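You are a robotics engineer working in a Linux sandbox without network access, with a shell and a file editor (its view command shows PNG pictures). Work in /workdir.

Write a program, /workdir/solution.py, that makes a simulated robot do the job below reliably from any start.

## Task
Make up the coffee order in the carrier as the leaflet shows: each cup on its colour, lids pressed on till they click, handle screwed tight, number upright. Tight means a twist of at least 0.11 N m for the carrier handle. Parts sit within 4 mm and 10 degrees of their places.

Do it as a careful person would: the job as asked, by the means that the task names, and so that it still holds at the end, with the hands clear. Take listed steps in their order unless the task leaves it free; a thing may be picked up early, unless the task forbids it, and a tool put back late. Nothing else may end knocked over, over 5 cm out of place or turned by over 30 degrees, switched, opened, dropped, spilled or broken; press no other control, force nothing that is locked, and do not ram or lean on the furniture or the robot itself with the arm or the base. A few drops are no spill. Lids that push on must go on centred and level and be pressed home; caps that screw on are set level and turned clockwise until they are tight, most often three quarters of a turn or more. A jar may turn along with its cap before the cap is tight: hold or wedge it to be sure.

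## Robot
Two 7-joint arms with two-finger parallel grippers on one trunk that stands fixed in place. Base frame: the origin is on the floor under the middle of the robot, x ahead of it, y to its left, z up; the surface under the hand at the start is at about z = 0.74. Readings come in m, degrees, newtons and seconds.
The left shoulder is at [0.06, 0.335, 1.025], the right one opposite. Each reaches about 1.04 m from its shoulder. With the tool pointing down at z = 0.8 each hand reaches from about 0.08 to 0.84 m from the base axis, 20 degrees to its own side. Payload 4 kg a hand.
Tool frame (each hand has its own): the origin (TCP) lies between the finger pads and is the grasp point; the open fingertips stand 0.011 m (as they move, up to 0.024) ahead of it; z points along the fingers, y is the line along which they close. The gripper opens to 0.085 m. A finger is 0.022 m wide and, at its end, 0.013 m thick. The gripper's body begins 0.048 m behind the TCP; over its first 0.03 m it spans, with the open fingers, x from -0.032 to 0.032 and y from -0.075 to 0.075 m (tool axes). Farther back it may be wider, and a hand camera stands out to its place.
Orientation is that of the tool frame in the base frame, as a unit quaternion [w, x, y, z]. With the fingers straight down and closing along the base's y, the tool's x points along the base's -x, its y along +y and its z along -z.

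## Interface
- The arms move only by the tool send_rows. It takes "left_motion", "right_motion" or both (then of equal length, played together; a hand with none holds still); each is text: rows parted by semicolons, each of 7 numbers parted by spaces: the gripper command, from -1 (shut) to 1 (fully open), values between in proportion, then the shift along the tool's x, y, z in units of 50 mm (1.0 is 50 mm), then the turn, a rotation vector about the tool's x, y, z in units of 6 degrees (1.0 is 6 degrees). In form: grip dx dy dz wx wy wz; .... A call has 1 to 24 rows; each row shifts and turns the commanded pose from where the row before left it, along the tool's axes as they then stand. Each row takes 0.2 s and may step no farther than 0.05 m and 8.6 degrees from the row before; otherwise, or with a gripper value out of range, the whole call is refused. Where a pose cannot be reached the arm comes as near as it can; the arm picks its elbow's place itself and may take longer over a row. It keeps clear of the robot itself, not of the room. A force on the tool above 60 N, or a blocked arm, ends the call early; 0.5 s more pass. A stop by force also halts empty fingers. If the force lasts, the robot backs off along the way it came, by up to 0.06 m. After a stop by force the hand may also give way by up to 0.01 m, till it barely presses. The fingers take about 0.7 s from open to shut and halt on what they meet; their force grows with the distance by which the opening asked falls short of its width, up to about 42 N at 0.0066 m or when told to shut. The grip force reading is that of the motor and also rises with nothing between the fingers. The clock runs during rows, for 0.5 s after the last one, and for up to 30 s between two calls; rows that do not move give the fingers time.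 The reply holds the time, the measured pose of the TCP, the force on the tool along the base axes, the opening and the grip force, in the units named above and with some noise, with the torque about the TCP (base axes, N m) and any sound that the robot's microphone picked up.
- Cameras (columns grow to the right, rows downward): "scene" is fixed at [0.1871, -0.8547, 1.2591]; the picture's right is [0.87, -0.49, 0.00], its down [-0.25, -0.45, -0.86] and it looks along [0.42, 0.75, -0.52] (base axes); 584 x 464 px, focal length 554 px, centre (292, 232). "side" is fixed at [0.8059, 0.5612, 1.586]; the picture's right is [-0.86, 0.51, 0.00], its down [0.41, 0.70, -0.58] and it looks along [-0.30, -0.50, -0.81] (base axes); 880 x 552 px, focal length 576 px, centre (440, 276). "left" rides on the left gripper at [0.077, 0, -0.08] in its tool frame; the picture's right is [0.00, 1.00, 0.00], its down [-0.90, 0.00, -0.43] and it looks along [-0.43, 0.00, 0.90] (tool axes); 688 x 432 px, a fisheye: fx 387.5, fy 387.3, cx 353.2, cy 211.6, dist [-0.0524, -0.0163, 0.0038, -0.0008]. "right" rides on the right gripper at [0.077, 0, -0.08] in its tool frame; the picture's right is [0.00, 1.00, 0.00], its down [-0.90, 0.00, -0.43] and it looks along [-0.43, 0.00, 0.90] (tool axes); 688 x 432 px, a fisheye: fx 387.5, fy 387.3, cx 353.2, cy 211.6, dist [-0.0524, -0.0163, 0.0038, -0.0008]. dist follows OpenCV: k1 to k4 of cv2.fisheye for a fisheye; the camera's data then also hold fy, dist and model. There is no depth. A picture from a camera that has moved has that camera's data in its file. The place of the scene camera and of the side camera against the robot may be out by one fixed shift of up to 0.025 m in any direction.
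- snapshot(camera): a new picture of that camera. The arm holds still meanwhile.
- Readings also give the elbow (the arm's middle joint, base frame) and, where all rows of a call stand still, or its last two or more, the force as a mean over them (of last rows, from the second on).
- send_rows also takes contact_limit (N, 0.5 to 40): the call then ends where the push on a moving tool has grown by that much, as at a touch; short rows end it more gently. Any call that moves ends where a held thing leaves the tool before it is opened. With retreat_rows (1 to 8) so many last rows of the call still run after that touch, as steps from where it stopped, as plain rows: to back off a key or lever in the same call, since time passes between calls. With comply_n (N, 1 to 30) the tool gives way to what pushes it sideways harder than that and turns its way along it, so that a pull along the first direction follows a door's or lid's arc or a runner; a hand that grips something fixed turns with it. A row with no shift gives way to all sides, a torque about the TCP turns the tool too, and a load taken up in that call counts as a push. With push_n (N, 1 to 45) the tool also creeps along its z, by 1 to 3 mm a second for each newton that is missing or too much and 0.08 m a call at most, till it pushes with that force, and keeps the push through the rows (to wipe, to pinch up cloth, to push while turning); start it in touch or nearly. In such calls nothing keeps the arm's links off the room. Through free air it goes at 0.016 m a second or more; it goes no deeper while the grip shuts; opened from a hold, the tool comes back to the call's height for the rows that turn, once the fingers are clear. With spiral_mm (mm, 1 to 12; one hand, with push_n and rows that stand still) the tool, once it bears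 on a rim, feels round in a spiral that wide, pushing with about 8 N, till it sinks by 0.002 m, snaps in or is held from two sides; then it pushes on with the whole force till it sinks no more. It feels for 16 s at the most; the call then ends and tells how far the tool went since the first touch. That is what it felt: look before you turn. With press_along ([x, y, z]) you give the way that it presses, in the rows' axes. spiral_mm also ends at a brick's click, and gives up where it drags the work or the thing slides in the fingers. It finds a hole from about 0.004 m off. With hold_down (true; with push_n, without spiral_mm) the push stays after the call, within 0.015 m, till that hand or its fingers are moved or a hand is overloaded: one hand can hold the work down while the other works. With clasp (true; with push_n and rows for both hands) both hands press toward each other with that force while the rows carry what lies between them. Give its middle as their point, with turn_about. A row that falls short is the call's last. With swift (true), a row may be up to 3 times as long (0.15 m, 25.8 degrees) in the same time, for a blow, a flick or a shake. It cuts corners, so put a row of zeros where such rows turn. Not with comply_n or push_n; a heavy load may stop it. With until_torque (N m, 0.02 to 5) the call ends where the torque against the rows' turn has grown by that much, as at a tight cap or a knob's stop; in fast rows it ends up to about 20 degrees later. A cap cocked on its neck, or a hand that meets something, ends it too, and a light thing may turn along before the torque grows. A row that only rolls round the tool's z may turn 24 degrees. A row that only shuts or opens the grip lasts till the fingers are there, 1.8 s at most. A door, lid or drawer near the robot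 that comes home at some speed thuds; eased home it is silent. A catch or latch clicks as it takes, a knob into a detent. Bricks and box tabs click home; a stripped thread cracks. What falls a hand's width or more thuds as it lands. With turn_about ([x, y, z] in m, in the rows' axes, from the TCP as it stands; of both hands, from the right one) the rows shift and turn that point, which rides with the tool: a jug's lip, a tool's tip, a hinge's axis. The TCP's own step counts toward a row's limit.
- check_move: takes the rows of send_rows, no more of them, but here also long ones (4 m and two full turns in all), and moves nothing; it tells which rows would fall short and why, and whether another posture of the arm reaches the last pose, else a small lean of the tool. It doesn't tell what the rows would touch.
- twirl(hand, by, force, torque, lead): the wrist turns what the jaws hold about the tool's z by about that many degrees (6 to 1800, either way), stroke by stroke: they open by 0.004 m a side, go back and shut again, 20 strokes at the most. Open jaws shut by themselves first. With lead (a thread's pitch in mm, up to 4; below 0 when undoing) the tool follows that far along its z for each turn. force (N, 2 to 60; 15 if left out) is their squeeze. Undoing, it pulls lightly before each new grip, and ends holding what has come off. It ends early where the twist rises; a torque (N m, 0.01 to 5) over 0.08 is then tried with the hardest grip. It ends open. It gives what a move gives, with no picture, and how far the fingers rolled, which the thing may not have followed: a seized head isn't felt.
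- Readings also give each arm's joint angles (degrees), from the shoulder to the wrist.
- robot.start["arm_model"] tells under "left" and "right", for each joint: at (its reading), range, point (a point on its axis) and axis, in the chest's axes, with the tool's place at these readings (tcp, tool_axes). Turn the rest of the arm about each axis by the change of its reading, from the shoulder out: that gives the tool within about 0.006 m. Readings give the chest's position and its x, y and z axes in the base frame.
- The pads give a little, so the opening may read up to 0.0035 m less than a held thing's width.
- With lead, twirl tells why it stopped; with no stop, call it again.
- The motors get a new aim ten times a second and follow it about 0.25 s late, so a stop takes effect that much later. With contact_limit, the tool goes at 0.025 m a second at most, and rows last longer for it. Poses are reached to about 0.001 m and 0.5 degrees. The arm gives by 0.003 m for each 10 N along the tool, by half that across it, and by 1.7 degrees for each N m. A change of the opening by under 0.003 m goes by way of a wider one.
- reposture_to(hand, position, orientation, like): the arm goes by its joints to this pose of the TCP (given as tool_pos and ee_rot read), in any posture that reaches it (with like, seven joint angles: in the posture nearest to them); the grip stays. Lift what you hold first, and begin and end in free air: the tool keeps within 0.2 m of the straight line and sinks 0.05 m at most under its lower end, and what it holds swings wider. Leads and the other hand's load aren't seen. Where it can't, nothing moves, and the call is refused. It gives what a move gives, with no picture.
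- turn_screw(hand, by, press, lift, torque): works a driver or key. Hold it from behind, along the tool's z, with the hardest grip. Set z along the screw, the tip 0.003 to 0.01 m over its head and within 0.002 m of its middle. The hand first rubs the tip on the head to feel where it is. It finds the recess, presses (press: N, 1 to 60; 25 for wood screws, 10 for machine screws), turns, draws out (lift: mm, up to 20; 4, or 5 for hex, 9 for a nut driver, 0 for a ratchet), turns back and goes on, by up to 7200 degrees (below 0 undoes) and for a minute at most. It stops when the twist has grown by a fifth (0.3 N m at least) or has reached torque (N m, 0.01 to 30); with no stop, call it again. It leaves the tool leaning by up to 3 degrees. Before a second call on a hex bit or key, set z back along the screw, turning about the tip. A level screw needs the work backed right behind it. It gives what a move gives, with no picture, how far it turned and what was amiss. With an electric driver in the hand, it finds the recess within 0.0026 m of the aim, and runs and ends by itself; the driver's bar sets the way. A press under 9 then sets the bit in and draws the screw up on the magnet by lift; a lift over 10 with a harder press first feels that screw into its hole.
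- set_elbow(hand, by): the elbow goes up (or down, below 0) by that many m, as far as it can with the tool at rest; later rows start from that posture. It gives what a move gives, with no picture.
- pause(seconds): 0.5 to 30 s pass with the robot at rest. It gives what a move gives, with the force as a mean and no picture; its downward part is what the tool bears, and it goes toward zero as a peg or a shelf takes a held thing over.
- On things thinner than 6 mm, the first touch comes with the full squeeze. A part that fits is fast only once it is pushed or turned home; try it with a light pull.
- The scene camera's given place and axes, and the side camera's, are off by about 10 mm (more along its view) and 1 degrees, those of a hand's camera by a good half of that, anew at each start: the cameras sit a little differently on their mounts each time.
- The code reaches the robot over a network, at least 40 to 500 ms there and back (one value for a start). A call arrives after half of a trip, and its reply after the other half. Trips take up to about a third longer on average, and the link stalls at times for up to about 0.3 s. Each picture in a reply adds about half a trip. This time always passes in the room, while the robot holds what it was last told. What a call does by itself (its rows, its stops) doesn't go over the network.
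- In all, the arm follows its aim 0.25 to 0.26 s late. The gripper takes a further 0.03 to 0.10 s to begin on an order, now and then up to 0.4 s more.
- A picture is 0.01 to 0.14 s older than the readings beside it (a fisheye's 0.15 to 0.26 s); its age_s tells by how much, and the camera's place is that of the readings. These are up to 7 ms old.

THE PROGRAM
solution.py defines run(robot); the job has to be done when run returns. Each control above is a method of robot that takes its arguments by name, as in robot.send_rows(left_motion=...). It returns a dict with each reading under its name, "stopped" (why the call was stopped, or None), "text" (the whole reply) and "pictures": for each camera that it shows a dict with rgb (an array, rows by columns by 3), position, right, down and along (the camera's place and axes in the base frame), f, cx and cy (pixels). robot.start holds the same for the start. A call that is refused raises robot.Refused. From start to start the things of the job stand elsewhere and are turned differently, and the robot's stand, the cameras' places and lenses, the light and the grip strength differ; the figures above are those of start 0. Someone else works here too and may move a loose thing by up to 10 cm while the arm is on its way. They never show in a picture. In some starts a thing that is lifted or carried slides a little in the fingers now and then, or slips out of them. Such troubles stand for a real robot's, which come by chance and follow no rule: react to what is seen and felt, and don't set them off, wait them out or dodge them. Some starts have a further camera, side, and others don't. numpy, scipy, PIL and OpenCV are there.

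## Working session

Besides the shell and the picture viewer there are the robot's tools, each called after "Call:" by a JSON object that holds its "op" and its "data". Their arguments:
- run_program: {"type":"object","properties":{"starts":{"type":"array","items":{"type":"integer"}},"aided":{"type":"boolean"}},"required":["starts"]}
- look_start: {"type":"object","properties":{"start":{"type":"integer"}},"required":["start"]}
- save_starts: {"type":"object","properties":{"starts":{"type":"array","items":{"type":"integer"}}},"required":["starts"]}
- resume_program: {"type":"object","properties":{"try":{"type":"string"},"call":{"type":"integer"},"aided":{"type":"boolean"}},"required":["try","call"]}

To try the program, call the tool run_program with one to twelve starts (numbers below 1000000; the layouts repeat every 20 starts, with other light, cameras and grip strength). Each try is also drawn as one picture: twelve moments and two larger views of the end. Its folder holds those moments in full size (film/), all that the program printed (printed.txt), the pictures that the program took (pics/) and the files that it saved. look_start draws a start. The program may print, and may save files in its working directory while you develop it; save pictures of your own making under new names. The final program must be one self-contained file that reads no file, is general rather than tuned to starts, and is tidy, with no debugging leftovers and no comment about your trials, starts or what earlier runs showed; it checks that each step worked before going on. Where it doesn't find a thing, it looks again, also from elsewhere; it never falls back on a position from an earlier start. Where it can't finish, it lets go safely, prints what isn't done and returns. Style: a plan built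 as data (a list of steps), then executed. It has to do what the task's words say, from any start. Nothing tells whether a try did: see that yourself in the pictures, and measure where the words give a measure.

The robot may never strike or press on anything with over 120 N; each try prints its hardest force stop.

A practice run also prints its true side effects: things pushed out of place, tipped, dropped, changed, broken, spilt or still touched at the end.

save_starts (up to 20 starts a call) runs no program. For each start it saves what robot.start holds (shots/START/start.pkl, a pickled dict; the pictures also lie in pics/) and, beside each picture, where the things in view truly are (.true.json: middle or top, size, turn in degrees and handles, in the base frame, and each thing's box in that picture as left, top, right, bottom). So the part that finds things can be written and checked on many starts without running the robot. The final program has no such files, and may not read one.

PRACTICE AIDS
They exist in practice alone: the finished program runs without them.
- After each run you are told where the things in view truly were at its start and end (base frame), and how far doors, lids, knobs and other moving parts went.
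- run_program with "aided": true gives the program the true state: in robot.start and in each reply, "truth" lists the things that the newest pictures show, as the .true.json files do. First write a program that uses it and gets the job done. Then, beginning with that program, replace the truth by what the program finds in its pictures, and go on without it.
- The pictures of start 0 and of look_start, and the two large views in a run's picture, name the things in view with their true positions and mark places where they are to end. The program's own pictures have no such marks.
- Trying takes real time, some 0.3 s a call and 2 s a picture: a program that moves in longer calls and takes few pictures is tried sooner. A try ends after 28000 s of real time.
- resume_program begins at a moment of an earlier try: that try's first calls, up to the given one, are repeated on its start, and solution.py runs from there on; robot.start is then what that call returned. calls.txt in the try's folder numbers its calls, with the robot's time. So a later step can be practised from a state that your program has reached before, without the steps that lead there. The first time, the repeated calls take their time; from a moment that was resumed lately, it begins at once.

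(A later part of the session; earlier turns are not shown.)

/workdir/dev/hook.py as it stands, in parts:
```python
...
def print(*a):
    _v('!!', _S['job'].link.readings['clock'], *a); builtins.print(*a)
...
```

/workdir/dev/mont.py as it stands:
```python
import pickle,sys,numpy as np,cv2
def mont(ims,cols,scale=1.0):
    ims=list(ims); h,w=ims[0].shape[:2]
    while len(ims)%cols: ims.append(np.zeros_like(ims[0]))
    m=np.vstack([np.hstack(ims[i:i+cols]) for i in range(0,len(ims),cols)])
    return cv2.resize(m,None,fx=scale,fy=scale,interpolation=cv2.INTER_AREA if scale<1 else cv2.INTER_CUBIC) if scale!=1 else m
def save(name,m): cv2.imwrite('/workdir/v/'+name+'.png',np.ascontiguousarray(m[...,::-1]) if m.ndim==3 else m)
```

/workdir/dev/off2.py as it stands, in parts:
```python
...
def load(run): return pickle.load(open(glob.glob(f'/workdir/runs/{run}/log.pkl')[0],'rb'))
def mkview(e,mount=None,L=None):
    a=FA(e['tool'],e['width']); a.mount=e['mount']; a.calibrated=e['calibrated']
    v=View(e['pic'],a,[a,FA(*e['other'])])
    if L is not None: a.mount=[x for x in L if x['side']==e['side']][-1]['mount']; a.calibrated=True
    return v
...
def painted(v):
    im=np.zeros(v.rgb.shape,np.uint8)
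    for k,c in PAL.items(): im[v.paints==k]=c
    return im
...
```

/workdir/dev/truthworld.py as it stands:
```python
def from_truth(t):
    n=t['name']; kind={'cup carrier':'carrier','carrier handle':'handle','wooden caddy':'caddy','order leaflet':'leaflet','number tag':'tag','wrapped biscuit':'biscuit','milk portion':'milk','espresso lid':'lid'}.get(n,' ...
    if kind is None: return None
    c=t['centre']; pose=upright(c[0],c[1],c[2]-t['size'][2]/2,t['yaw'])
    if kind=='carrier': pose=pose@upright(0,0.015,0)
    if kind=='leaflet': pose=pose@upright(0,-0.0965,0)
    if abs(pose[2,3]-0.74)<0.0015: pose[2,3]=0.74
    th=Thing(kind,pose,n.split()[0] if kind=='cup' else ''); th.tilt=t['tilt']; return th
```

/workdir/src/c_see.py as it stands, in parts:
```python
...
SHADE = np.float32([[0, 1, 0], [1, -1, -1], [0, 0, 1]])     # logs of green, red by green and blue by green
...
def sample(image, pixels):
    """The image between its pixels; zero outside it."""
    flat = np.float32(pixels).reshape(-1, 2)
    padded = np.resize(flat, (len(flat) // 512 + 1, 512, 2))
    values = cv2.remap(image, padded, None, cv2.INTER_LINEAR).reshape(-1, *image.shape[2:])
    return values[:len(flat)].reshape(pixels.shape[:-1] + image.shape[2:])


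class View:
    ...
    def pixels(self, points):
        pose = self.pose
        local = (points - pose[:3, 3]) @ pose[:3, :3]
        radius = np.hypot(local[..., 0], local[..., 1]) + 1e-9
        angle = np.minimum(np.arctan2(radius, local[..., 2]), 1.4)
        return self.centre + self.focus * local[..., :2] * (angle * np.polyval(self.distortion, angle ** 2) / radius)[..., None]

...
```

```bash
cd /workdir && cat src/f_scene.py; cat dev/t10.py; cat dev/off2.py; cat dev/hook.py
```

```text
# ---------------------------------------------------------------- knowing where things are

PARTS = {"lid": 4, "milk": 2, "handle": 1, "cup": 4}    # those that lie loose on the table, in the order of the search
TILTS = {"handle": (0, 85, 70), "milk": (0, 80), "biscuit": (90,), "tag": (90,)}    # the ways in which they may rest
TABLE_AREA = ((0.18, 1.0), (-0.68, 0.68))
ENOUGH = 0.42           # the support at which a fit is believed


def resting(kind, tilt, z):
    """A thing of this kind that rests with this tilt on the plane at height z."""
    thing = Thing(kind, frame(turn=(tilt, 0, 0)))
    thing.pose[2, 3] = z - np.vstack(thing.pieces())[:, 2].min()
    return thing


def around(*poses, reach=0.15):
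    places = np.array([pose[:2, 3] for pose in poses])
    return np.transpose([places.min(0) - reach, places.max(0) + reach])


def best_views(views, thing, count=4):
    """The views that show the thing largest and nearest to their middles."""
    def worth(view):
        way = thing.middle - view.eye
        shown = sample(view.clear, view.pixels(np.vstack(thing.pieces()))).mean()
        return shown * (unit(way) @ view.pose[:3, 2]) ** 2 / np.linalg.norm(way)
    return sorted(views, key=worth)[-count:]


class Scene:
    """The things on the table, as far as they are known."""

    def __init__(self):
        self.things, self.table_z = [], TABLE_Z

    def all(self, kind):
        return [thing for thing in self.things if thing.kind == kind]

    @property
    def carrier(self):
        return self.all("carrier")[0]

    @property
    def filled(self):
        """For each seat, the part in it."""
        return {thing.seat: thing for thing in self.things if thing.seat}

    def group(self, base):
        return [base] + [thing for thing in self.things if thing.base is base]

    def relief(self, *without):
        return Relief([thing for thing in self.things if thing not in without], self.table_z)

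    def sightings(self, group, views, area, count, without=()):
        """Copies of the group at the places where the views bear it out, with their worth, best first."""
        base, found = group[0], []
        others = [thing for thing in self.things if thing not in group and thing not in without]
        relief, lying = Relief(others, self.table_z), tilt_of(base.pose) > 20
        if base.kind == "leaflet":
            yaws = np.arange(-150, -29, 3.0)
        elif base.kind in ROUND and not lying:
            yaws = [0.0]
        else:
            yaws = np.arange(0, 360, 4.0 if base.kind in ("carrier", "caddy") else 12.0)
        turn = (5, 5, 6) if lying else (0, 0, 2 * (len(yaws) > 1))
        freedom = (0.005, 0.005, 0.003 * lying, *turn)
        enough = ENOUGH if all(view.arm.calibrated for view in views) else ENOUGH / 2
        for likeness, motion in islice(candidates(group, views, area, yaws), 200):
            copies = [replace(thing, pose=motion @ thing.pose) for thing in group]
            spots = np.array([copies[0].pose[:3, 3], copies[0].middle])
            if (relief.under(spots) > spots[:, 2] + (0.008 if lying else 0.003)).any() \
                    or any(np.linalg.norm(copies[0].middle - seen[0].middle) < 0.03 for _, _, seen in found):
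                continue
            result = fit(copies, best_views(views, copies[0]), others, freedom, tries=2)
            result.move(copies)
            found.append((likeness * result.support, result.support, copies))
            if len(found) >= count + (3 if sum(support > enough for _, support, _ in found) >= count else 8):
                break
        return sorted(((worth, copies) for worth, support, copies in found if support > enough), key=lambda item: -item[0])

    def search(self, kind, views, area, count=1, without=()):
        """New things of this kind in whatever way they rest, best first."""
        found = []
        for tilt in TILTS.get(kind, (0,)):
            if sum(worth > 0.3 for worth, _ in found) < count:
                found += self.sightings([resting(kind, tilt, self.table_z)], views, area, count, without)
        return [copies[0] for worth, copies in sorted(found, key=lambda item: -item[0]) if worth > 0.1][:count]

    def take_stock(self, views):
        """Add whatever is still missing; whether everything is known now."""
        if not self.all("caddy"):
            caddy = resting("caddy", 0, self.table_z)
            contents = [Thing(kind, caddy.pose @ upright(x, 0, CADDY_FLOOR)) for kind, x in CADDY_SLOTS]
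            for _, (caddy, *contents) in self.sightings([caddy] + contents, views, TABLE_AREA, 1)[:1]:
                self.things += [caddy] + [replace(thing, base=caddy) for thing in contents]
        for kind, count in PARTS.items():
            if len(self.all(kind)) < count:
                self.things += self.search(kind, views, TABLE_AREA, count - len(self.all(kind)))
        cups = self.all("cup")
        if len(cups) < 4 or not self.all("caddy") or any(len(self.all(kind)) < count for kind, count in PARTS.items()):
            return False
        votes = np.array([colour_votes(cup, views) for cup in cups], float)
        shares = votes / (votes.sum(1, keepdims=True) + 10)
        order = max(permutations(range(4)), key=lambda order: shares[range(4), order].sum())
        for cup, colour in zip(cups, order):
            cup.colour = list(COLOURS)[colour]
        return np.sort(shares[range(4), order])[1] > 0.5

    def track(self, thing, views, spread=0.003):
        """Correct the thing's pose; whether the views show it about where it was thought to be."""
        group, axes = self.group(thing), frame(thing.middle)
        if thing.kind in ("carrier", "caddy"):
            freedom = (spread, spread, 0, 0, 0, 1)
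        elif tilt_of(thing.pose) > 20:
            freedom = (spread, spread, 0.002, 3, 3, 3)
        elif thing.kind in ROUND:
            freedom = (spread, spread, 0, 0, 0, 0)
        else:
            freedom, axes = (0.0012, 0.0008, 0, 3.5, 1, 1.5), thing.pose
        result = fit(group, views, self.things, freedom, axes)
        if result.support > ENOUGH:
            result.move(group)
        return result.support > ENOUGH

    def track_held(self, thing, gripped, view, tool, grip):
        """Correct the pose of an upright thing in the fingers; gripped is the hand's view from before the lift."""
        across, axis = tool[:3, 1], thing.pose[:3, 2]
        axes = frame(apply(thing.pose, (0, 0, grip.pinch)))
        axes[:3, :3] = np.transpose([unit(np.cross(across, axis)), unit(np.cross(axis, np.cross(across, axis))), axis])
        thing.pose = slippage(thing, gripped, view, axes) @ thing.pose
        result = fit([thing], [view], self.things, (0.001, 0.0005, 0, 0, 1.5, thing.kind not in ROUND), axes)
        if result.support > ENOUGH:
            result.move([thing])

    def find_again(self, thing, views, area):
        """Look for a thing that is not where it was; whether it was found."""
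        if thing.kind in ("carrier", "caddy"):
            found = [copies for _, copies in self.sightings(self.group(thing), views, area, 1)]
        else:
            found = [[new] for new in self.search(thing.kind, views, area, without=[thing])]
        if found:
            for member, copy in zip(self.group(thing), found[0]):
                member.pose = copy.pose
            thing.base = thing.seat = None
        return bool(found)

    def strays(self, view, *poses):
        """The loose things near these poses that the view should show and does not."""
        near = [thing for thing in self.things if thing.kind in PARTS and thing.base is None
                and min(gap(thing.pose, at_height(pose, self.table_z)) for pose in poses) < 0.22]
        return [thing for thing in near if presence(thing, view, self.things) < 0.35 and not self.track(thing, [view])]


exec(open('/workdir/dev/off2.py').read())
for run in sys.argv[1:]:
    L=load(run)
    V=[mkview(L[i],L=L) for i in range(16)]
    e=[e for e in L if len(e['things'])>2][0]; S=scene_of(e); S.things=S.things[:2]; t0=time.time()
    print(run,S.take_stock(V),round(time.time()-t0),' '.join(f'{t.name}{np.round(t.middle[:2], 3)}' for t in S.things[6:]))
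import pickle,glob,sys,time,json
sys.path.insert(0,'/workdir/dev')
from mont import *
exec(compile(open('/workdir/final.py').read(),'final.py','exec'))
exec(open('/workdir/dev/truthworld.py').read())
np.set_printoptions(precision=3,suppress=True,linewidth=180)
class FA:
    def __init__(s,pose=None,width=None): s.mount=np.eye(4); s.calibrated=False; s.pose=pose; s.width=width
def load(run): return pickle.load(open(glob.glob(f'/workdir/runs/{run}/log.pkl')[0],'rb'))
def mkview(e,mount=None,L=None):
    a=FA(e['tool'],e['width']); a.mount=e['mount']; a.calibrated=e['calibrated']
    v=View(e['pic'],a,[a,FA(*e['other'])])
    if L is not None: a.mount=[x for x in L if x['side']==e['side']][-1]['mount']; a.calibrated=True
    return v
def scene_of(e):
    S=Scene(); S.table_z=e['table_z']; S.things=[Thing(k,p.copy(),c,None,pl) for k,p,c,b,pl in e['things']]
    for t,x in zip(S.things,e['things']): t.base=None if x[3] is None else S.things[x[3]]
    return S
def draw(view,group,others,half=70,zoom=3,col=(255,0,255)):
    I=np.eye(4); ed=edges_of(group,I,view,[o for o in others if o not in group]); tr=traced(ed,I,2.0) if len(ed.points) else None
    o=view.pixels(group[0].middle)-half; M=np.array([[zoom,0,-o[0]*zoom],[0,zoom,-o[1]*zoom]])
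    im=cv2.warpAffine(np.uint8(view.rgb*(0.6+0.4*view.clear[...,None])),M,(int(round(2*half*zoom)),)*2,flags=cv2.INTER_CUBIC)
    for p in view.pixels(ed.points): cv2.circle(im,np.int32((p-o)*zoom*16).tolist(),20,col,-1,cv2.LINE_AA,4)
    if tr:
        for p,m in zip(view.pixels(tr.points),misses([tr],I)):
            if abs(m)<1.2: cv2.circle(im,np.int32((p-o)*zoom*16).tolist(),20,(0,255,0),-1,cv2.LINE_AA,4)
    return im
PAL={0:(40,40,60),TABLE:(225,215,170),WHITE:(255,255,255),BLACK:(0,0,0),BROWN:(150,100,50),COFFEE:(80,40,20),ORANGE:(255,140,0),RED:(255,0,0),GREEN:(0,180,0),BLUE:(0,0,255),YELLOW:(255,255,0)}
def painted(v):
    im=np.zeros(v.rgb.shape,np.uint8)
    for k,c in PAL.items(): im[v.paints==k]=c
    return im
_fit=fit; SUP=[]
def fit(group,*a,**k):
    r=_fit(group,*a,**k); SUP.append(round(r.support,2)); return r


# ---- development hook (logging only)
import pickle, builtins, time, traceback
_LOG = open('verbose.txt', 'w'); _SHOTS = []; _S = {}
def _v(*a):
    _LOG.write(' '.join(map(str, a)) + '\n'); _LOG.flush()
def print(*a):
    _v('!!', _S['job'].link.readings['clock'], *a); builtins.print(*a)
def _mm(v): return np.round(np.asarray(v) * 1000, 1)
_KINDS = {'cup carrier': 'carrier', 'carrier handle': 'handle', 'wooden caddy': 'caddy', 'order leaflet': 'leaflet', 'number tag': 'tag', 'wrapped biscuit': 'biscuit', 'milk portion': 'milk', 'espresso lid': 'lid'}
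def _err(thing):
    tr = [t for t in _S.get('truth', []) if _KINDS.get(t['name'], 'cup' if 'espresso cup' in t['name'] else '') == thing.kind]
    if not tr: return ''
    t = min(tr, key=lambda t: np.linalg.norm(t['centre'] - thing.middle))
    return f"err {_mm(thing.middle - t['centre'])} tilt {tilt_of(thing.pose):.1f}/{t['tilt']}" + ('' if thing.kind in ROUND else f" yaw {wrap(yaw_of(thing.pose) - t['yaw']):.1f}") + ('' if thing.colour in t['name'] else ' WRONG COLOUR')
def _wrap(cls, name, after=None, before=None):
    f = getattr(cls, name)
    def g(self, *a, **k):
        pre = before(self, *a, **k) if before else None
        r = f(self, *a, **k)
        if after: after(self, r, pre, *a, **k)
        return r
    setattr(cls, name, g)
def _call(self, r, pre, control, **k):
    if control == 'snapshot':
        _S['truth'] = r.get('truth', []); j = _S['job']; arm = [a for a in j.arms if a.side == k['camera']][0]
        _SHOTS.append(dict(n=len(_SHOTS), clock=self.readings['clock'], side=arm.side, pic=r['pictures'][arm.side], truth=r.get('truth'), tool=arm.pose, width=arm.width, mount=arm.mount, calibrated=arm.calibrated, table_z=j.scene.table_z,
            other=[(a.pose, a.width) for a in j.arms if a is not arm][0], hold=arm.hold if arm.load else None, errand=j.errand and j.scene.things.index(j.errand.thing),
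            things=[(t.kind, t.pose.copy(), t.colour, t.base and j.scene.things.index(t.base), t.seat and tuple(t.seat)) for t in j.scene.things]))
        _v('  look', len(_SHOTS) - 1, arm.side, self.readings['clock'], np.round(arm.pose[:3, 3], 3), f'h{heading_of(arm.pose):.0f} p{pitch_of(arm.pose):.0f}', np.int32(arm.reading('joint angles')))
    ex = [l[:90] for l in r['text'].split('\n') if not l.startswith(('left_', 'right_', 'chest', 'clock', 'taken', 'left joints', 'right joints', 'stops so far'))]
    if ex and not (control == 'check_move' and 'short' not in r['text']): _v('    >', control, self.readings['clock'], [e.split('the force on the tool changed')[0] for e in ex])
_wrap(Link, 'call', _call)
_fit = fit
def fit(*a, **k):
    r = _fit(*a, **k); _S.setdefault('sup', []).append(round(r.support, 2)); return r
def _pre(self, thing, *a, **k): _S['sup'] = []; return thing.middle
def _post(tag): return lambda self, r, pre, thing, *a, **k: _v('    ', tag, thing.name, r, _S['sup'], 'by', _mm(thing.middle - pre), _err(thing))
for _n in ('track', 'track_held', 'find_again'): _wrap(Scene, _n, _post(_n), _pre)
_slide = slippage
def slippage(*a):
    r = _slide(*a); m = inverse(a[3]) @ r @ a[3]; _S['sup'].append(f'slide {np.linalg.norm(m[:3,3])*1000:.1f} x{m[0,3]*1000:.1f} t{tilt_of(m):.1f}'); return r
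_cal = calibrate
def calibrate(arm, views, *a):
    r = _cal(arm, views, *a); _v('  calibrated', arm.side, len(views), round(r.support, 2), _mm(arm.mount[:3, 3]), np.round(turn_between(np.eye(4), arm.mount), 2)); return r
_wrap(Scene, 'take_stock', lambda self, r, pre, *a: _v('  stock', r, round(self.table_z, 4), ' '.join(f'{t.name}{np.round(t.middle, 3)}' for t in self.things)))
_wrap(Job, 'choose', lambda self, r, pre, *a: _v(r.thing.name, '->', r.seat.colour, r.seat.place, r.transfer.arm.side, f'p{pitch_of(r.transfer.take):.0f} score {r.transfer.score:.1f}', self.link.readings['clock']))
_wrap(Job, 'seize', lambda self, r, pre, arm, *a: _v('    gripped', arm.width, arm.reading('grip_force')))
_wrap(Job, 'lower', lambda self, r, pre, e: _v('    lowered', _mm((e.transfer.arm.pose @ e.transfer.arm.hold - self.pose_in(e.seat))[:3, 3]), self.link.readings['clock']))
_wrap(Job, 'twist', lambda self, r, pre, arm: _v(f'    twist {r:.3f} roll {arm.roll:.0f}', arm.reading('contact_force'), np.round(arm.pose[:3, 3], 4)))
_wrap(Job, '__init__', lambda self, *a: _S.update(job=self))
_run = run
def run(robot):
    try: _run(robot)
    except Exception: _v(traceback.format_exc()); raise
    finally: pickle.dump(_SHOTS, open('log.pkl', 'wb'))
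```

```bash
cd /workdir && cat src/g_job.py
```

```text
# ---------------------------------------------------------------- the job

ATTEMPTS = 8            # at each step of the plan
NEAR = 0.035            # the last look is taken from this far over a grip or a seat's rim
HIGH = 0.31             # a hand this far over the table passes the leaflet too
PLAY = 0.004            # how far a part may sit off the middle of its seat
TIGHT = 0.16            # N m
PRESS = 10              # N, on the handle while it is turned
THREAD_LEAD = 0.002
STROKE_ROLL = 135       # a stroke on the handle rolls the wrist from this angle to its opposite
OVERVIEW = ((0.39, 0.13, 10), (0.68, 0.13, 25), (0.70, 0.42, 25), (0.38, 0.42, 5))   # x, y to the hand's own side, pitch
CALIBRATION = ((0.27, -125, 0), (0.26, -40, 25), (0.33, 45, 0), (0.27, 130, -15))    # distance, heading, pitch
NUDGES = np.array([(0, 0), (-1, 0), (1, 0), (0, 1), (0, -1), (-2, 0), (2, 0)]) * 0.0018


class Seat(NamedTuple):
    kind: str
    place: tuple        # of the part's foot, in the carrier's axes
    entry: float        # how far over that place the part first meets anything
    colour: str = ""    # of the cup


@dataclass
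class Errand:
    """A part on its way to its seat."""
    thing: Thing
    seat: Seat
    transfer: Transfer
    origin: Thing = None    # the part as it stood when it was gripped,
    hold: np.ndarray = None     # its pose in the tool frame then,
    view: View = None       # and the hand's view of it


def heard_click(reply):
    return any(sound in reply["text"] for sound in ("snap", "click"))


class Job:
    def __init__(self, robot):
        self.link = Link(robot)
        self.arms = [Arm(self.link, side) for side in ("left", "right")]
        self.scene = Scene()
        self.views = []         # the latest ones from high up
        self.errand = None
        self.failures = []      # the errands that went wrong
        self.attempt = 0

    # ------------------------------------------------------------ moving and looking

    def go(self, arm, goal, floor, depth=0.0):
        relief = self.scene.relief(arm.load)
        if not arm.travel(goal, relief, floor, depth):
            if not arm.load:
                arm.untangle(self.parking(arm))
            if not arm.travel(goal, relief, floor, depth):
                raise Trouble(f"the {arm.side} hand has no clear way")

    def rise(self, arm):
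        arm.straight(at_height(arm.pose, max(arm.pose[2, 3], self.scene.table_z + HOVER)), 0.04)

    def parking(self, arm):
        return tool_pose((0.42, 0.5 * arm.outward, self.scene.table_z + HIGH + 0.01), 25 * arm.outward)

    def park(self, arm):
        goal = self.parking(arm)
        if gap(arm.pose, goal) > 0.08:
            self.go(arm, goal, goal[2, 3])

    def make_ready(self, arm):
        """Get the other arm out of the way, and this one into a posture from which it can move freely."""
        self.park(self.arms[arm is self.arms[0]])
        if arm.tangled:
            arm.untangle(self.parking(arm))

    def look(self, arm):
        return View(self.link.call("snapshot", camera=arm.side)["pictures"][arm.side], arm, self.arms)

    def look_at(self, arm, target, distance, heading, pitch, height=HOVER):
        """A list with a view of the target from about the wished place; empty if the hand can't get there."""
        self.make_ready(arm)
        relief, floor = self.scene.relief(), self.scene.table_z + height
        changes = np.stack(np.meshgrid((0, 0.04, 0.08, 0.14), np.arange(-60, 61, 15), np.arange(-30, 31, 10)), -1).reshape(-1, 3)
        changes = changes[np.argsort(np.linalg.norm(changes / (0.04, 20, 10), axis=1))]
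        poses = viewpoints(target, *(changes + (distance, heading, pitch)).T)
        poses = poses[(poses[:, 2, 3] >= floor) & (arm.posture(poses)[0] > 8)]
        for pose in poses[relief.room(up(poses, -0.03), arm.opening) >= Relief.MARGINS[-1]][:4]:
            if arm.travel(pose, relief, floor):
                return [self.look(arm)]
        return []

    def overview(self):
        """Views of the whole table; each further attempt takes them from other places."""
        turn = (0, 40, -40)[self.attempt % 3]
        distance, height = (0.36, HOVER) if self.attempt and self.scene.all("leaflet") else (0.42, HIGH)
        views = []
        for arm in self.arms:
            arm.opening = FULL_OPENING
            for x, y, pitch in OVERVIEW:
                views += self.look_at(arm, (x, y * arm.outward, self.scene.table_z), distance, turn * arm.outward, pitch, height)
        if not views:
            raise Trouble("no hand can look over the table")
        return views

    # ------------------------------------------------------------ finding things

    def find_carrier(self):
        """Find the carrier and the leaflet behind it, and calibrate both hand cameras on the carrier."""
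        scene = self.scene = Scene()
        for arm in self.arms:
            arm.mount, arm.calibrated = np.eye(4), False
        self.views = self.overview()
        for kind in ("carrier", "leaflet"):
            scene.things += scene.search(kind, self.views, TABLE_AREA)
            if not scene.all(kind):
                raise Trouble(f"the {kind} is not to be seen")
        carrier, leaflet = scene.things
        heights = []
        for arm in self.arms[::-1]:
            views = [view for distance, turn, pitch in CALIBRATION for view in
                     self.look_at(arm, carrier.middle, distance, arm.azimuth(carrier.pose) + turn + 10 * self.attempt, pitch)]
            result = calibrate(arm, views, carrier, [leaflet]) if len(views) > 2 else Fit(0.0, np.eye(4))
            if result.support < 0.65:
                raise Trouble(f"the {arm.side} camera could not be calibrated")
            result.move([carrier])
            arm.calibrated = True
            heights.append(carrier.pose[2, 3])
            self.views += views
        scene.table_z = carrier.pose[2, 3] = float(np.mean(heights))
        scene.find_again(leaflet, self.views, around(leaflet.pose, reach=0.06))

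    def find_parts(self):
        if self.attempt:
            self.views = self.views[-8:] + self.overview()
        if not self.scene.take_stock(self.views):
            raise Trouble("not every part has been seen")
        self.views = []

    def locate(self, arm, thing, last, seat=None):
        """Find a thing: where it was, round there and the last pose, in its seat, or anywhere on the table."""
        scene, views = self.scene, []
        area = around(thing.pose, last)
        target = at_height(frame((*area.mean(1), 0)), scene.table_z)
        for turn in (0, 70, -70):
            views += self.look_at(arm, target[:3, 3], 0.27 + gap(thing.pose, last) / 2, arm.azimuth(target) + turn, 10)
            if views and (scene.track(thing, views) or scene.find_again(thing, views, area)):
                return
            if views and seat:
                elsewhere = thing.pose, thing.base
                thing.pose, thing.base = self.pose_in(seat), scene.carrier
                if scene.track(thing, views):
                    return
                thing.pose, thing.base = elsewhere
        if not scene.find_again(thing, self.overview(), TABLE_AREA):
            raise Trouble(f"the {thing.name} is not to be seen")

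    def check_on(self, thing, view):
        """Correct the thing's pose and notice what has been moved near it; whether the view bears the thing out."""
        scene = self.scene
        for stray in scene.strays(view, thing.pose):
            if stray is thing or scene.find_again(stray, [view], around(stray.pose)):
                raise Trouble(f"the {stray.name} has been moved")
        if thing.base:
            scene.track(thing.base, [view])
        return scene.track(thing, [view])

    # ------------------------------------------------------------ gripping and letting go

    def seize(self, arm, thing, grip, take):
        """Come down on the thing in two stages, looking before each, and close the fingers on it."""
        scene, reach, hover = self.scene, inverse(thing.pose) @ take, self.scene.table_z + HOVER

        def aim():
            return at_height(levelled(thing.pose @ reach), take[2, 3])

        self.make_ready(arm)
        arm.opening = grip.opening
        self.go(arm, at_height(take, hover), hover, hover - take[2, 3])
        self.check_on(thing, self.look(arm))
        arm.straight(up(aim(), NEAR), 0.04, rest=2)
        if not self.check_on(thing, self.look(arm)):
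            raise Trouble(f"the {thing.name} is not under the hand")
        if scene.relief(thing).room(up(aim(), 0.001)[None], grip.opening)[0] < 0:
            raise Trouble(f"there is no room for the fingers round the {thing.name}")
        arm.settle(up(aim(), NEAR), 0.0012)
        if arm.straight(aim(), 0.02, contact_limit=6)["stopped"]:
            raise Trouble(f"the fingers touched something beside the {thing.name}")
        arm.settle(aim(), 0.001)
        arm.set_opening(grip.width - grip.squeeze)
        if not arm.holding or abs(arm.width - grip.width) > 0.0035:
            raise Trouble(f"the fingers did not close on the {thing.name}")

    def release(self, arm, grip):
        arm.load = None
        arm.set_opening(grip.opening)
        arm.straight(up(arm.pose, NEAR), rest=2)

    def let_go(self):
        """End the errand with empty hands; a part that is still held is put back by touch."""
        arm, grip, origin = self.errand.transfer.arm, self.errand.transfer.grip, self.errand.origin
        if arm.load:
            if arm.holding:
                goal = levelled(origin.pose @ inverse(arm.hold))
                arm.travel(up(goal, 0.05), self.scene.relief(arm.load))
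                arm.straight(at_height(arm.pose, goal[2, 3] - 0.006), 0.01, contact_limit=3)
            arm.load.pose, arm.load.base = origin.pose, origin.base
        self.release(arm, grip)
        self.rise(arm)

    def recover(self):
        """After trouble with a part: let go, and see afresh where the carrier and the part are."""
        if self.errand:
            arm, thing = self.errand.transfer.arm, self.errand.thing
            last = arm.pose
            self.let_go()
            for base in {self.scene.carrier, thing.base} - {None}:
                self.locate(arm, base, base.pose)
            self.locate(arm, thing, last, self.errand.seat)
            self.failures.append(self.errand)
            self.errand = None

    # ------------------------------------------------------------ bringing parts to their seats

    def cup_under(self, seat):
        return [cup for cup in self.scene.all("cup") if seat.kind == "lid" and cup.colour == seat.colour]

    def pose_in(self, seat):
        pose = self.scene.carrier.pose @ upright(*seat.place)
        for cup in self.cup_under(seat):
            pose[:2, 3] = cup.pose[:2, 3]
        return pose

    def choose(self, seats):
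        """The easiest errand of the best pairing of loose parts with these seats."""
        def worth(errand):
            if errand is None:
                return -100.0
            return errand.transfer.score - 2 * sum(
                failed.thing is errand.thing and np.linalg.norm(turn_between(failed.transfer.take, errand.transfer.take)) < 5
                for failed in self.failures)

        parts, best = [thing for thing in self.scene.all(seats[0].kind) if not thing.seat], {}
        for thing in parts:
            relief = self.scene.relief(thing)
            for seat in seats:
                ways = transfers(self.arms, thing, self.pose_in(seat), relief) if thing.colour in ("", seat.colour) else []
                best[thing, seat] = max((Errand(thing, seat, way) for way in ways), key=worth, default=None)
        pairings = ([best[pair] for pair in zip(parts, order)] for order in permutations(seats))
        errand = max(max(pairings, key=lambda errands: sum(map(worth, errands))), key=worth)
        if errand is None:
            raise Trouble(f"no hand can bring a {seats[0].kind} to its place")
        return errand

    def regard_load(self, errand):
        """See how the part lies in the fingers and where its seat is."""
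        thing, (_, arm, grip, _, _) = errand.thing, errand.transfer
        if not arm.holding:
            raise Trouble(f"the {thing.name} has slipped out")
        view = self.look(arm)
        thing.pose = arm.pose @ errand.hold
        self.scene.track_held(thing, errand.view, view, arm.pose, grip)
        arm.hold = inverse(arm.pose) @ thing.pose
        if not self.scene.track(self.scene.carrier, [view]):
            raise Trouble("the carrier is not under the hand")
        for cup in self.cup_under(errand.seat):
            self.scene.track(cup, [view], spread=0.0005)    # the lid may hide nearly all of it

    def feel_way_in(self, arm, seat, goal):
        """Lower the part by touch to the goal; whether it went in. A lid is pressed until it clicks."""
        reply = arm.straight(up(goal, seat.entry + 0.002), 0.01, contact_limit=3)
        if not reply["stopped"]:
            arm.settle(up(goal, seat.entry + 0.002))
            reply = arm.straight(up(goal, -0.012), 0.01 if seat.kind == "lid" else 0.004, contact_limit=3)
        inside = bool(reply["stopped"]) and arm.holding and arm.pose[2, 3] - goal[2, 3] < seat.entry / 2
        if seat.kind != "lid":
            return inside
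        for force in (10, 20):
            if inside and not heard_click(reply):
                reply = arm.send([arm.row()] * 6, push_n=force)
        return heard_click(reply)

    def lower(self, errand):
        """Carry the part over its seat and put it in, trying again beside a rim that it meets."""
        seat, arm, spin = errand.seat, errand.transfer.arm, errand.transfer.spin

        def aim():
            return levelled(self.pose_in(seat) @ spin @ inverse(arm.hold))

        self.go(arm, up(aim(), seat.entry + NEAR), arm.pose[2, 3] + SLIDE, seat.entry + NEAR)
        for nudge in NUDGES:
            self.regard_load(errand)
            goal = shifted(aim(), tool_pose((0, 0, 0), heading_of(arm.pose))[:3, :2] @ nudge)
            if self.feel_way_in(arm, seat, goal):
                return
            arm.straight(up(goal, seat.entry + NEAR), rest=2)
        raise Trouble(f"the {errand.thing.name} does not go into its place")

    def fill(self, *seats):
        """Bring a part to each of the seats."""
        while empty := [seat for seat in seats if seat not in self.scene.filled]:
            errand = self.errand = self.choose(empty)
            thing, seat, (_, arm, grip, take, spin) = errand.thing, errand.seat, errand.transfer
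            self.seize(arm, thing, grip, take)
            errand.origin, errand.view = replace(thing), self.look(arm)
            arm.hold = errand.hold = pinched(inverse(arm.pose) @ thing.pose, grip)
            arm.load, thing.base = thing, None
            self.lower(errand)
            thing.pose, thing.base = self.pose_in(seat) @ spin, self.scene.carrier
            thing.pose[:2, 3] = (arm.pose @ arm.hold)[:2, 3]
            self.release(arm, GRIPS[thing.kind])
            if not self.sits_in(thing, seat, [self.look(arm)]):
                raise Trouble(f"the {thing.name} did not stay in its place")
            self.rise(arm)
            thing.seat, self.errand = seat, None

    def sits_in(self, thing, seat, views):
        self.scene.track(self.scene.carrier, views)
        return self.scene.track(thing, views) and tilt_of(thing.pose) < 8 \
            and np.linalg.norm((thing.pose - self.pose_in(seat))[:2, 3]) < PLAY

    # ------------------------------------------------------------ the handle

    def twist(self, arm):
        """The torque against clockwise turning, as a mean of several readings."""
        readings = [arm.reading("moment")[2]]
        while len(readings) < 4 and np.mean(readings) > 0.04:
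            self.link.call("pause", seconds=0.5)
            readings.append(arm.reading("moment")[2])
        return float(np.mean(readings))

    def stroke(self, arm, handle):
        """Turn the gripped handle while pressing it down, which holds the carrier still; whether it is tight."""
        twist, small_steps = 0.0, 0
        for _ in range(30):
            rows, before = int((arm.roll + STROKE_ROLL) / 5), arm.roll
            if twist > TIGHT or rows < 1:
                break
            if arm.reading("contact_force")[2] < 0.6 * PRESS:
                arm.send([arm.row()] * 6, push_n=PRESS)
            if small_steps > 0 or twist > 0.05:
                arm.send([arm.row(turn=(0, 0, 2.5))], push_n=PRESS)
                small_steps -= 1
            elif arm.send([arm.row(turn=(0, 0, 5))] * min(rows, 24), push_n=PRESS, until_torque=0.08)["stopped"]:
                small_steps = 4
            sunk = handle.pose[2, 3] - THREAD_LEAD * (before - arm.roll) / 360
            handle.pose[2, 3] = max(sunk, self.scene.carrier.pose[2, 3] + THREAD_END)
            twist = self.twist(arm)
        return twist > TIGHT

    def screw(self, seat):
        """Screw the handle down, stroke by stroke, until the twist shows it tight."""
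        self.fill(seat)
        scene, handle, grip = self.scene, self.scene.filled[seat], GRIPS["handle"]
        for _ in range(7):
            transfer = winding_grip(self.arms, handle, scene.relief(handle), STROKE_ROLL)
            self.errand = Errand(handle, seat, transfer)
            self.seize(transfer.arm, handle, grip, transfer.take)
            tight = self.stroke(transfer.arm, handle)
            self.release(transfer.arm, grip)
            view = self.look(transfer.arm)
            self.rise(transfer.arm)
            self.errand = None
            if tight:
                scene.track(scene.carrier, [view])
                fit([handle], [view], scene.things, (0.002, 0.002, 0.003, 0, 0, 0)).move([handle])
                if handle.pose[2, 3] - scene.carrier.pose[2, 3] > (THREAD_START + THREAD_END) / 2:
                    raise Trouble("the handle binds before it is down")
                return
        raise Trouble("the handle does not get tight")

    # ------------------------------------------------------------ the end

    def inspect(self):
        """Look at the finished order from three sides."""
        carrier = self.scene.carrier
        arm = self.arms[int(carrier.pose[1, 3] < 0)]
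        arm.opening = FULL_OPENING
        views = [view for turn in (-110, 0, 110) for view in
                 self.look_at(arm, carrier.middle, 0.3, arm.azimuth(carrier.pose) + turn + 25 * self.attempt, 10, HOVER + 0.02)]
        amiss = [thing.name for seat, thing in self.scene.filled.items()
                 if seat.kind in COVERED and not (views and self.sits_in(thing, seat, views))]
        if amiss:
            raise Trouble(f"not seen in place: {', '.join(amiss)}")

    def carry_out(self, step):
        """Do a step of the plan, recovering from trouble; whether it got done."""
        for self.attempt in range(step.attempts):
            try:
                self.recover()
                step.action(self, *step.seats)
                return True
            except Trouble as trouble:
                print(f"{step.title}: {trouble}")
        return False

    def withdraw(self):
        """Leave both hands empty and well clear."""
        try:
            if self.errand:
                self.let_go()
            for arm in self.arms:
                self.park(arm)
        except Trouble as trouble:
            print(f"withdraw: {trouble}")


class Step(NamedTuple):
    title: str
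    action: object
    seats: list = ()
    attempts: int = ATTEMPTS


HANDLE_SEAT = Seat("handle", (0, 0, THREAD_START), 0.013)
COVERED = ("handle", "lid", "biscuit", "tag")

PLAN = [
    Step("find the carrier", Job.find_carrier, attempts=4),
    Step("find the parts", Job.find_parts, attempts=4),
    Step("set the handle on its thread", Job.fill, [HANDLE_SEAT]),
    Step("screw the handle tight", Job.screw, [HANDLE_SEAT], attempts=4),
    Step("put in the milk portions", Job.fill, [Seat("milk", (0, side * MILK_WELL_Y, FLOOR_Z), 0.014) for side in (1, -1)]),
    Step("put each cup on its colour", Job.fill,
         [Seat("cup", (*well, FLOOR_Z), 0.026, colour) for colour, well in WELLS.items()]),
    Step("press the lids on", Job.fill,
         [Seat("lid", (*well, FLOOR_Z + LID_SEAT), 0.008, colour) for colour, well in WELLS.items()]),
    Step("put in the biscuits", Job.fill,
         [Seat("biscuit", (side * BISCUIT_SLOT_X, SLOT_Y, FLOOR_Z), 0.025) for side in (1, -1)]),
    Step("put in the number tag", Job.fill, [Seat("tag", (0, SLOT_Y, FLOOR_Z), 0.023)]),
    Step("check the finished order", Job.inspect, attempts=2),
]


def run(robot):
    job, remaining = Job(robot), list(PLAN)
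    while remaining and job.carry_out(remaining[0]):
        remaining.pop(0)
    job.withdraw()
    print(f"Not done: {'; '.join(step.title for step in remaining)}." if remaining else "The order is made up.")
```

```bash
cd /workdir && cat > dev/t20.py <<'E'
exec(open('/workdir/dev/off2.py').read())
L=load(sys.argv[1])
tr={}
for e in L[:16]:
    for t in e['truth'] or []: tr[t['name']+str(np.round(t['centre'],2))]=t
for t in tr.values():
    if 'cup' in t['name']: print(t['name'],t['centre'])
V=[mkview(L[i],L=L) for i in range(16)]
ims=[]
for i in range(8): ims+= [np.uint8(V[i].rgb),painted(V[i])]
save('t20',mont(ims,4,0.6))
E
python dev/t20.py 017_start107
```

```text
cup carrier [0.474, -0.082, 0.754]
red espresso cup [0.398, 0.176, 0.771]
green espresso cup [0.411, 0.348, 0.771]
blue espresso cup [0.658, 0.187, 0.771]
yellow espresso cup [0.673, 0.028, 0.771]
```

View /workdir/v/t20.png

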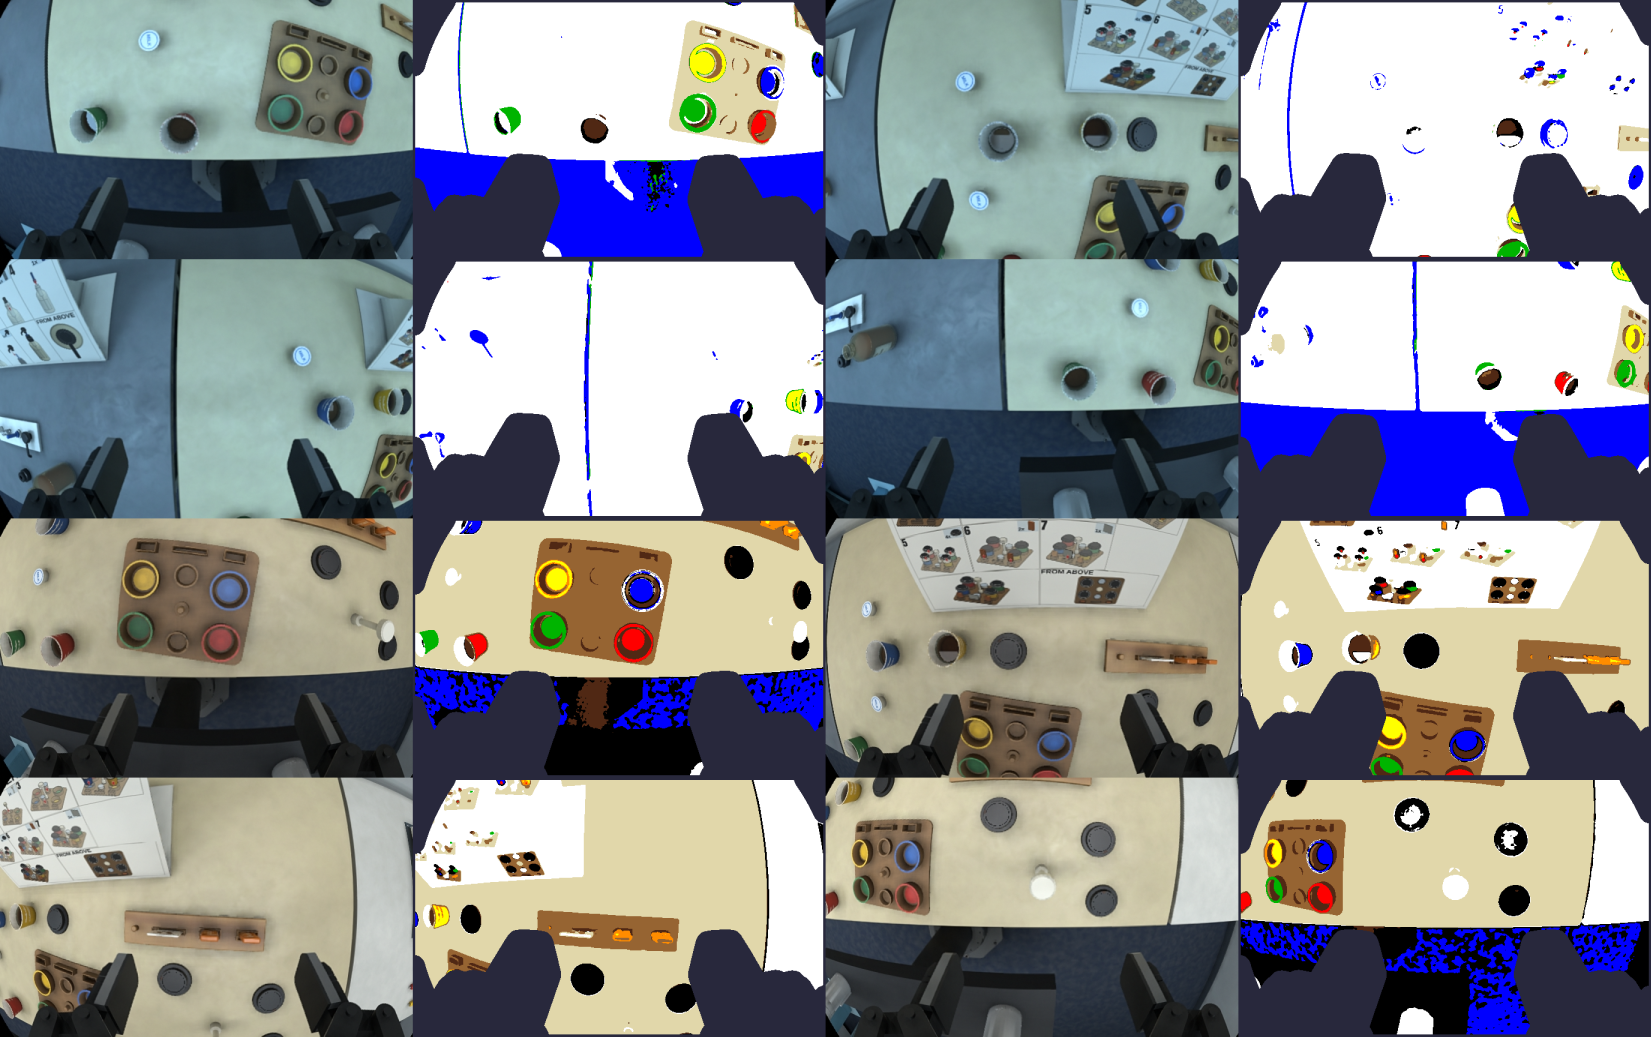

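```bash
cd /workdir && grep -h "find_again leaflet" runs/01[4-7]*/verbose.txt | cut -c1-110; ls shots | tr '\n' ' '; cat > dev/t21.py <<'E'
exec(open('/workdir/dev/off2.py').read())
import os
G=np.stack(np.meshgrid(np.arange(0.36,0.8,0.01),np.arange(-0.55,0.55,0.01),[0.74]),-1).reshape(-1,3)
for run in sorted(glob.glob('runs/01[4-7]*/log.pkl')):
    L=load(run.split('/')[1])
    for side in ('left','right'):
        out=[]
        for e in [e for e in L[:16] if e['side']==side]:
            v=mkview(e); px=v.pixels(G); ok=sample(v.clear,px)>0.5
            sh=sample(np.log(cv2.GaussianBlur(v.rgb,(0,0),1.0)+4)@SHADE,px[ok]); out.append(np.median(sh,0))
        out=np.array(out); print(run.split('/')[1],side,np.median(out,0).round(2),out.min(0).round(2),out.max(0).round(2))
E
python dev/t21.py
```

```text
     find_again leaflet True [0.72, 0.48, 0.46, 0.14] by [ -2.2 -12.8  -0.4] err [-0.1 -1.2 -0.9] tilt 0.0/0 y
     find_again leaflet True [0.58, 0.33, 0.3, 0.16] by [ 3.5 -9.  -0.2] 
     find_again leaflet True [0.6, 0.33, 0.38, 0.11] by [-9.7 -2.2  0.2] err [ 2.2  1.2 -0.3] tilt 0.0/0 yaw -
     find_again leaflet True [0.68, 0.57, 0.29, 0.11] by [0.6 4.9 0.4] err [ 2.2  3.1 -0.1] tilt 0.0/0 yaw 0.8
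     find_again leaflet True [0.62, 0.38, 0.33, 0.09] by [ -2.2 -11.8  -0. ] err [ 0.   0.  -0.5] tilt 0.0/0 y
     find_again leaflet True [0.77, 0.14, 0.59, 0.45] by [-1.6 -3.5 -0.7] 
     find_again leaflet True [0.74, 0.5, 0.52, 0.46] by [-2.2 -1.3 -1. ] 
     find_again leaflet True [0.67, 0.49, 0.08, 0.14] by [-0.3  6.8  0.5] err [1.5 5.3 0. ] tilt 0.0/0 yaw 1.0
     find_again leaflet True [0.7, 0.46, 0.45, 0.06] by [ -2.  -13.6  -1.2] err [ 0.3 -1.  -1.7] tilt 0.0/0 ya
     find_again leaflet True [0.62, 0.39, 0.41, 0.19] by [-0.9 -2.9  0.4] err [ 4.1 -4.  -0.1] tilt 0.0/0 yaw 
     find_again leaflet True [0.69, 0.4, 0.25, 0.16] by [-2.2 -1.2  0.1] 
     find_again leaflet True [0.75, 0.16, 0.47, 0.13] by [-7.9  1.8 -0.8] err [ 1.9 -0.1 -1.3] tilt 0.0/0 yaw 
     find_again leaflet False [0.29, 0.24, 0.25, 0.14, 0.11] by [0. 0. 0.] err [-417.   333.1   -0.5] tilt 0.0
     find_again leaflet True [0.61, 0.37, 0.44, 0.26] by [-3.1  0.2 -0.2] 
     find_again leaflet True [0.71, 0.48, 0.47, 0.14] by [ 2.  -3.2 -0.1] 
     find_again leaflet True [0.7, 0.41, 0.44, 0.14] by [-1.7  6.3 -0.5] err [ 2.  0. -1.] tilt 0.0/0 yaw 0.1
0 1 10 11 12 13 14 15 16 17 18 19 2 3 4 5 6 7 8 9 014_start102 left [ 5.24  0.07 -0.2 ] [ 5.17  0.06 -0.21] [ 5.27  0.07 -0.19]
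014_start102 right [ 5.36  0.05 -0.18] [ 5.3   0.05 -0.19] [ 5.42  0.05 -0.17]
014_start104 left [ 5.    0.08 -0.24] [ 4.8   0.08 -0.25] [ 5.03  0.09 -0.22]
014_start104 right [ 5.13  0.   -0.19] [ 5.06  0.   -0.2 ] [ 5.16  0.01 -0.18]
014_start112 left [ 5.32  0.05 -0.2 ] [ 5.23  0.04 -0.21] [ 5.39  0.05 -0.19]
014_start112 right [ 5.28  0.01 -0.16] [ 5.13  0.01 -0.17] [ 5.3   0.02 -0.15]
015_start101 left [ 5.07  0.05 -0.21] [ 4.79  0.04 -0.22] [ 5.26  0.06 -0.19]
015_start101 right [ 5.11 -0.   -0.17] [ 4.66 -0.01 -0.18] [ 5.24  0.   -0.15]
015_start102 left [ 5.24  0.07 -0.2 ] [ 5.2   0.06 -0.21] [ 5.27  0.07 -0.18]
015_start102 right [ 5.37  0.05 -0.18] [ 5.31  0.04 -0.19] [ 5.46  0.06 -0.17]
015_start115 left [ 5.21  0.03 -0.2 ] [ 4.75  0.02 -0.21] [ 5.24  0.04 -0.18]
015_start115 right [ 5.08  0.07 -0.22] [ 4.7   0.06 -0.23] [ 5.14  0.07 -0.2 ]
015_start119 left [ 5.17  0.09 -0.26] [ 5.1   0.09 -0.27] [ 5.21  0.09 -0.25]
015_start119 right [ 5.18  0.06 -0.22] [ 5.06  0.06 -0.23] [ 5.23  0.07 -0.21]
016_start101 left [ 5.06  0.05 -0.21] [ 4.79  0.04 -0.22] [ 5.25  0.06 -0.19]
016_start101 right [ 5.1  -0.   -0.17] [ 4.65 -0.01 -0.18] [ 5.24  0.   -0.15]
016_start102 left [ 5.24  0.07 -0.2 ] [ 5.19  0.06 -0.21] [ 5.29  0.07 -0.18]
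016_start102 right [ 5.37  0.05 -0.18] [ 5.31  0.04 -0.19] [ 5.46  0.06 -0.17]
016_start103 left [ 5.24  0.07 -0.17] [ 5.08  0.06 -0.19] [ 5.32  0.07 -0.16]
016_start103 right [ 5.21  0.08 -0.2 ] [ 5.1   0.08 -0.21] [ 5.27  0.09 -0.19]
016_start105 left [ 5.29  0.03 -0.16] [ 5.17  0.03 -0.17] [ 5.34  0.04 -0.15]
016_start105 right [ 5.22  0.07 -0.15] [ 5.05  0.06 -0.16] [ 5.34  0.07 -0.14]
017_start106 left [ 4.91 -0.01 -0.11] [ 4.87 -0.01 -0.12] [ 4.98 -0.   -0.11]
017_start106 right [ 5.05  0.02 -0.1 ] [ 4.87  0.02 -0.11] [ 5.13  0.02 -0.09]
017_start107 left [ 5.16 -0.18 -0.04] [ 5.08 -0.18 -0.05] [ 5.23 -0.17 -0.04]
017_start107 right [ 5.17  0.03 -0.17] [ 5.06  0.03 -0.18] [ 5.3   0.04 -0.16]
017_start108 left [ 5.2   0.07 -0.21] [ 5.1   0.06 -0.22] [ 5.25  0.07 -0.2 ]
017_start108 right [ 5.16  0.06 -0.21] [ 5.01  0.06 -0.22] [ 5.21  0.07 -0.2 ]
017_start109 left [ 5.28  0.06 -0.22] [ 5.18  0.06 -0.23] [ 5.36  0.06 -0.21]
017_start109 right [ 5.38  0.02 -0.2 ] [ 5.3   0.   -0.21] [ 5.55  0.02 -0.18]
017_start111 left [ 5.24  0.05 -0.24] [ 5.14  0.05 -0.25] [ 5.33  0.05 -0.23]
017_start111 right [ 5.13  0.07 -0.25] [ 5.06  0.07 -0.26] [ 5.17  0.07 -0.24]
```

Call:
{"op": "save_starts", "data": {"starts": [500,501,502,503,504,505,506,507,508,509,510,511,512,513,514,515,516,517,518,519]}}

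```text
shots/500: start.pkl, pics/000_scene.true.json, pics/000_right.true.json, pics/000_left.true.json, pics/000_side.true.json
shots/501: start.pkl, pics/000_scene.true.json, pics/000_right.true.json, pics/000_left.true.json, pics/000_side.true.json
shots/502: start.pkl, pics/000_scene.true.json, pics/000_right.true.json, pics/000_left.true.json, pics/000_side.true.json
shots/503: start.pkl, pics/000_scene.true.json, pics/000_right.true.json, pics/000_left.true.json, pics/000_side.true.json
shots/504: start.pkl, pics/000_scene.true.json, pics/000_right.true.json, pics/000_left.true.json, pics/000_side.true.json
shots/505: start.pkl, pics/000_scene.true.json, pics/000_right.true.json, pics/000_left.true.json, pics/000_side.true.json
shots/506: start.pkl, pics/000_scene.true.json, pics/000_right.true.json, pics/000_left.true.json, pics/000_side.true.json
shots/507: start.pkl, pics/000_scene.true.json, pics/000_right.true.json, pics/000_left.true.json, pics/000_side.true.json
shots/508: start.pkl, pics/000_scene.true.json, pics/000_right.true.json, pics/000_left.true.json, pics/000_side.true.json
shots/509: start.pkl, pics/000_scene.true.json, pics/000_right.true.json, pics/000_left.true.json, pics/000_side.true.json
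shots/510: start.pkl, pics/000_scene.true.json, pics/000_right.true.json, pics/000_left.true.json, pics/000_side.true.json
shots/511: start.pkl, pics/000_scene.true.json, pics/000_right.true.json, pics/000_left.true.json, pics/000_side.true.json
shots/512: start.pkl, pics/000_scene.true.json, pics/000_right.true.json, pics/000_left.true.json, pics/000_side.true.json
shots/513: start.pkl, pics/000_scene.true.json, pics/000_right.true.json, pics/000_left.true.json, pics/000_side.true.json
shots/514: start.pkl, pics/000_scene.true.json, pics/000_right.true.json, pics/000_left.true.json, pics/000_side.true.json
shots/515: start.pkl, pics/000_scene.true.json, pics/000_right.true.json, pics/000_left.true.json, pics/000_side.true.json
shots/516: start.pkl, pics/000_scene.true.json, pics/000_right.true.json, pics/000_left.true.json, pics/000_side.true.json
shots/517: start.pkl, pics/000_scene.true.json, pics/000_right.true.json, pics/000_left.true.json, pics/000_side.true.json
shots/518: start.pkl, pics/000_scene.true.json, pics/000_right.true.json, pics/000_left.true.json, pics/000_side.true.json
shots/519: start.pkl, pics/000_scene.true.json, pics/000_right.true.json, pics/000_left.true.json, pics/000_side.true.json
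```

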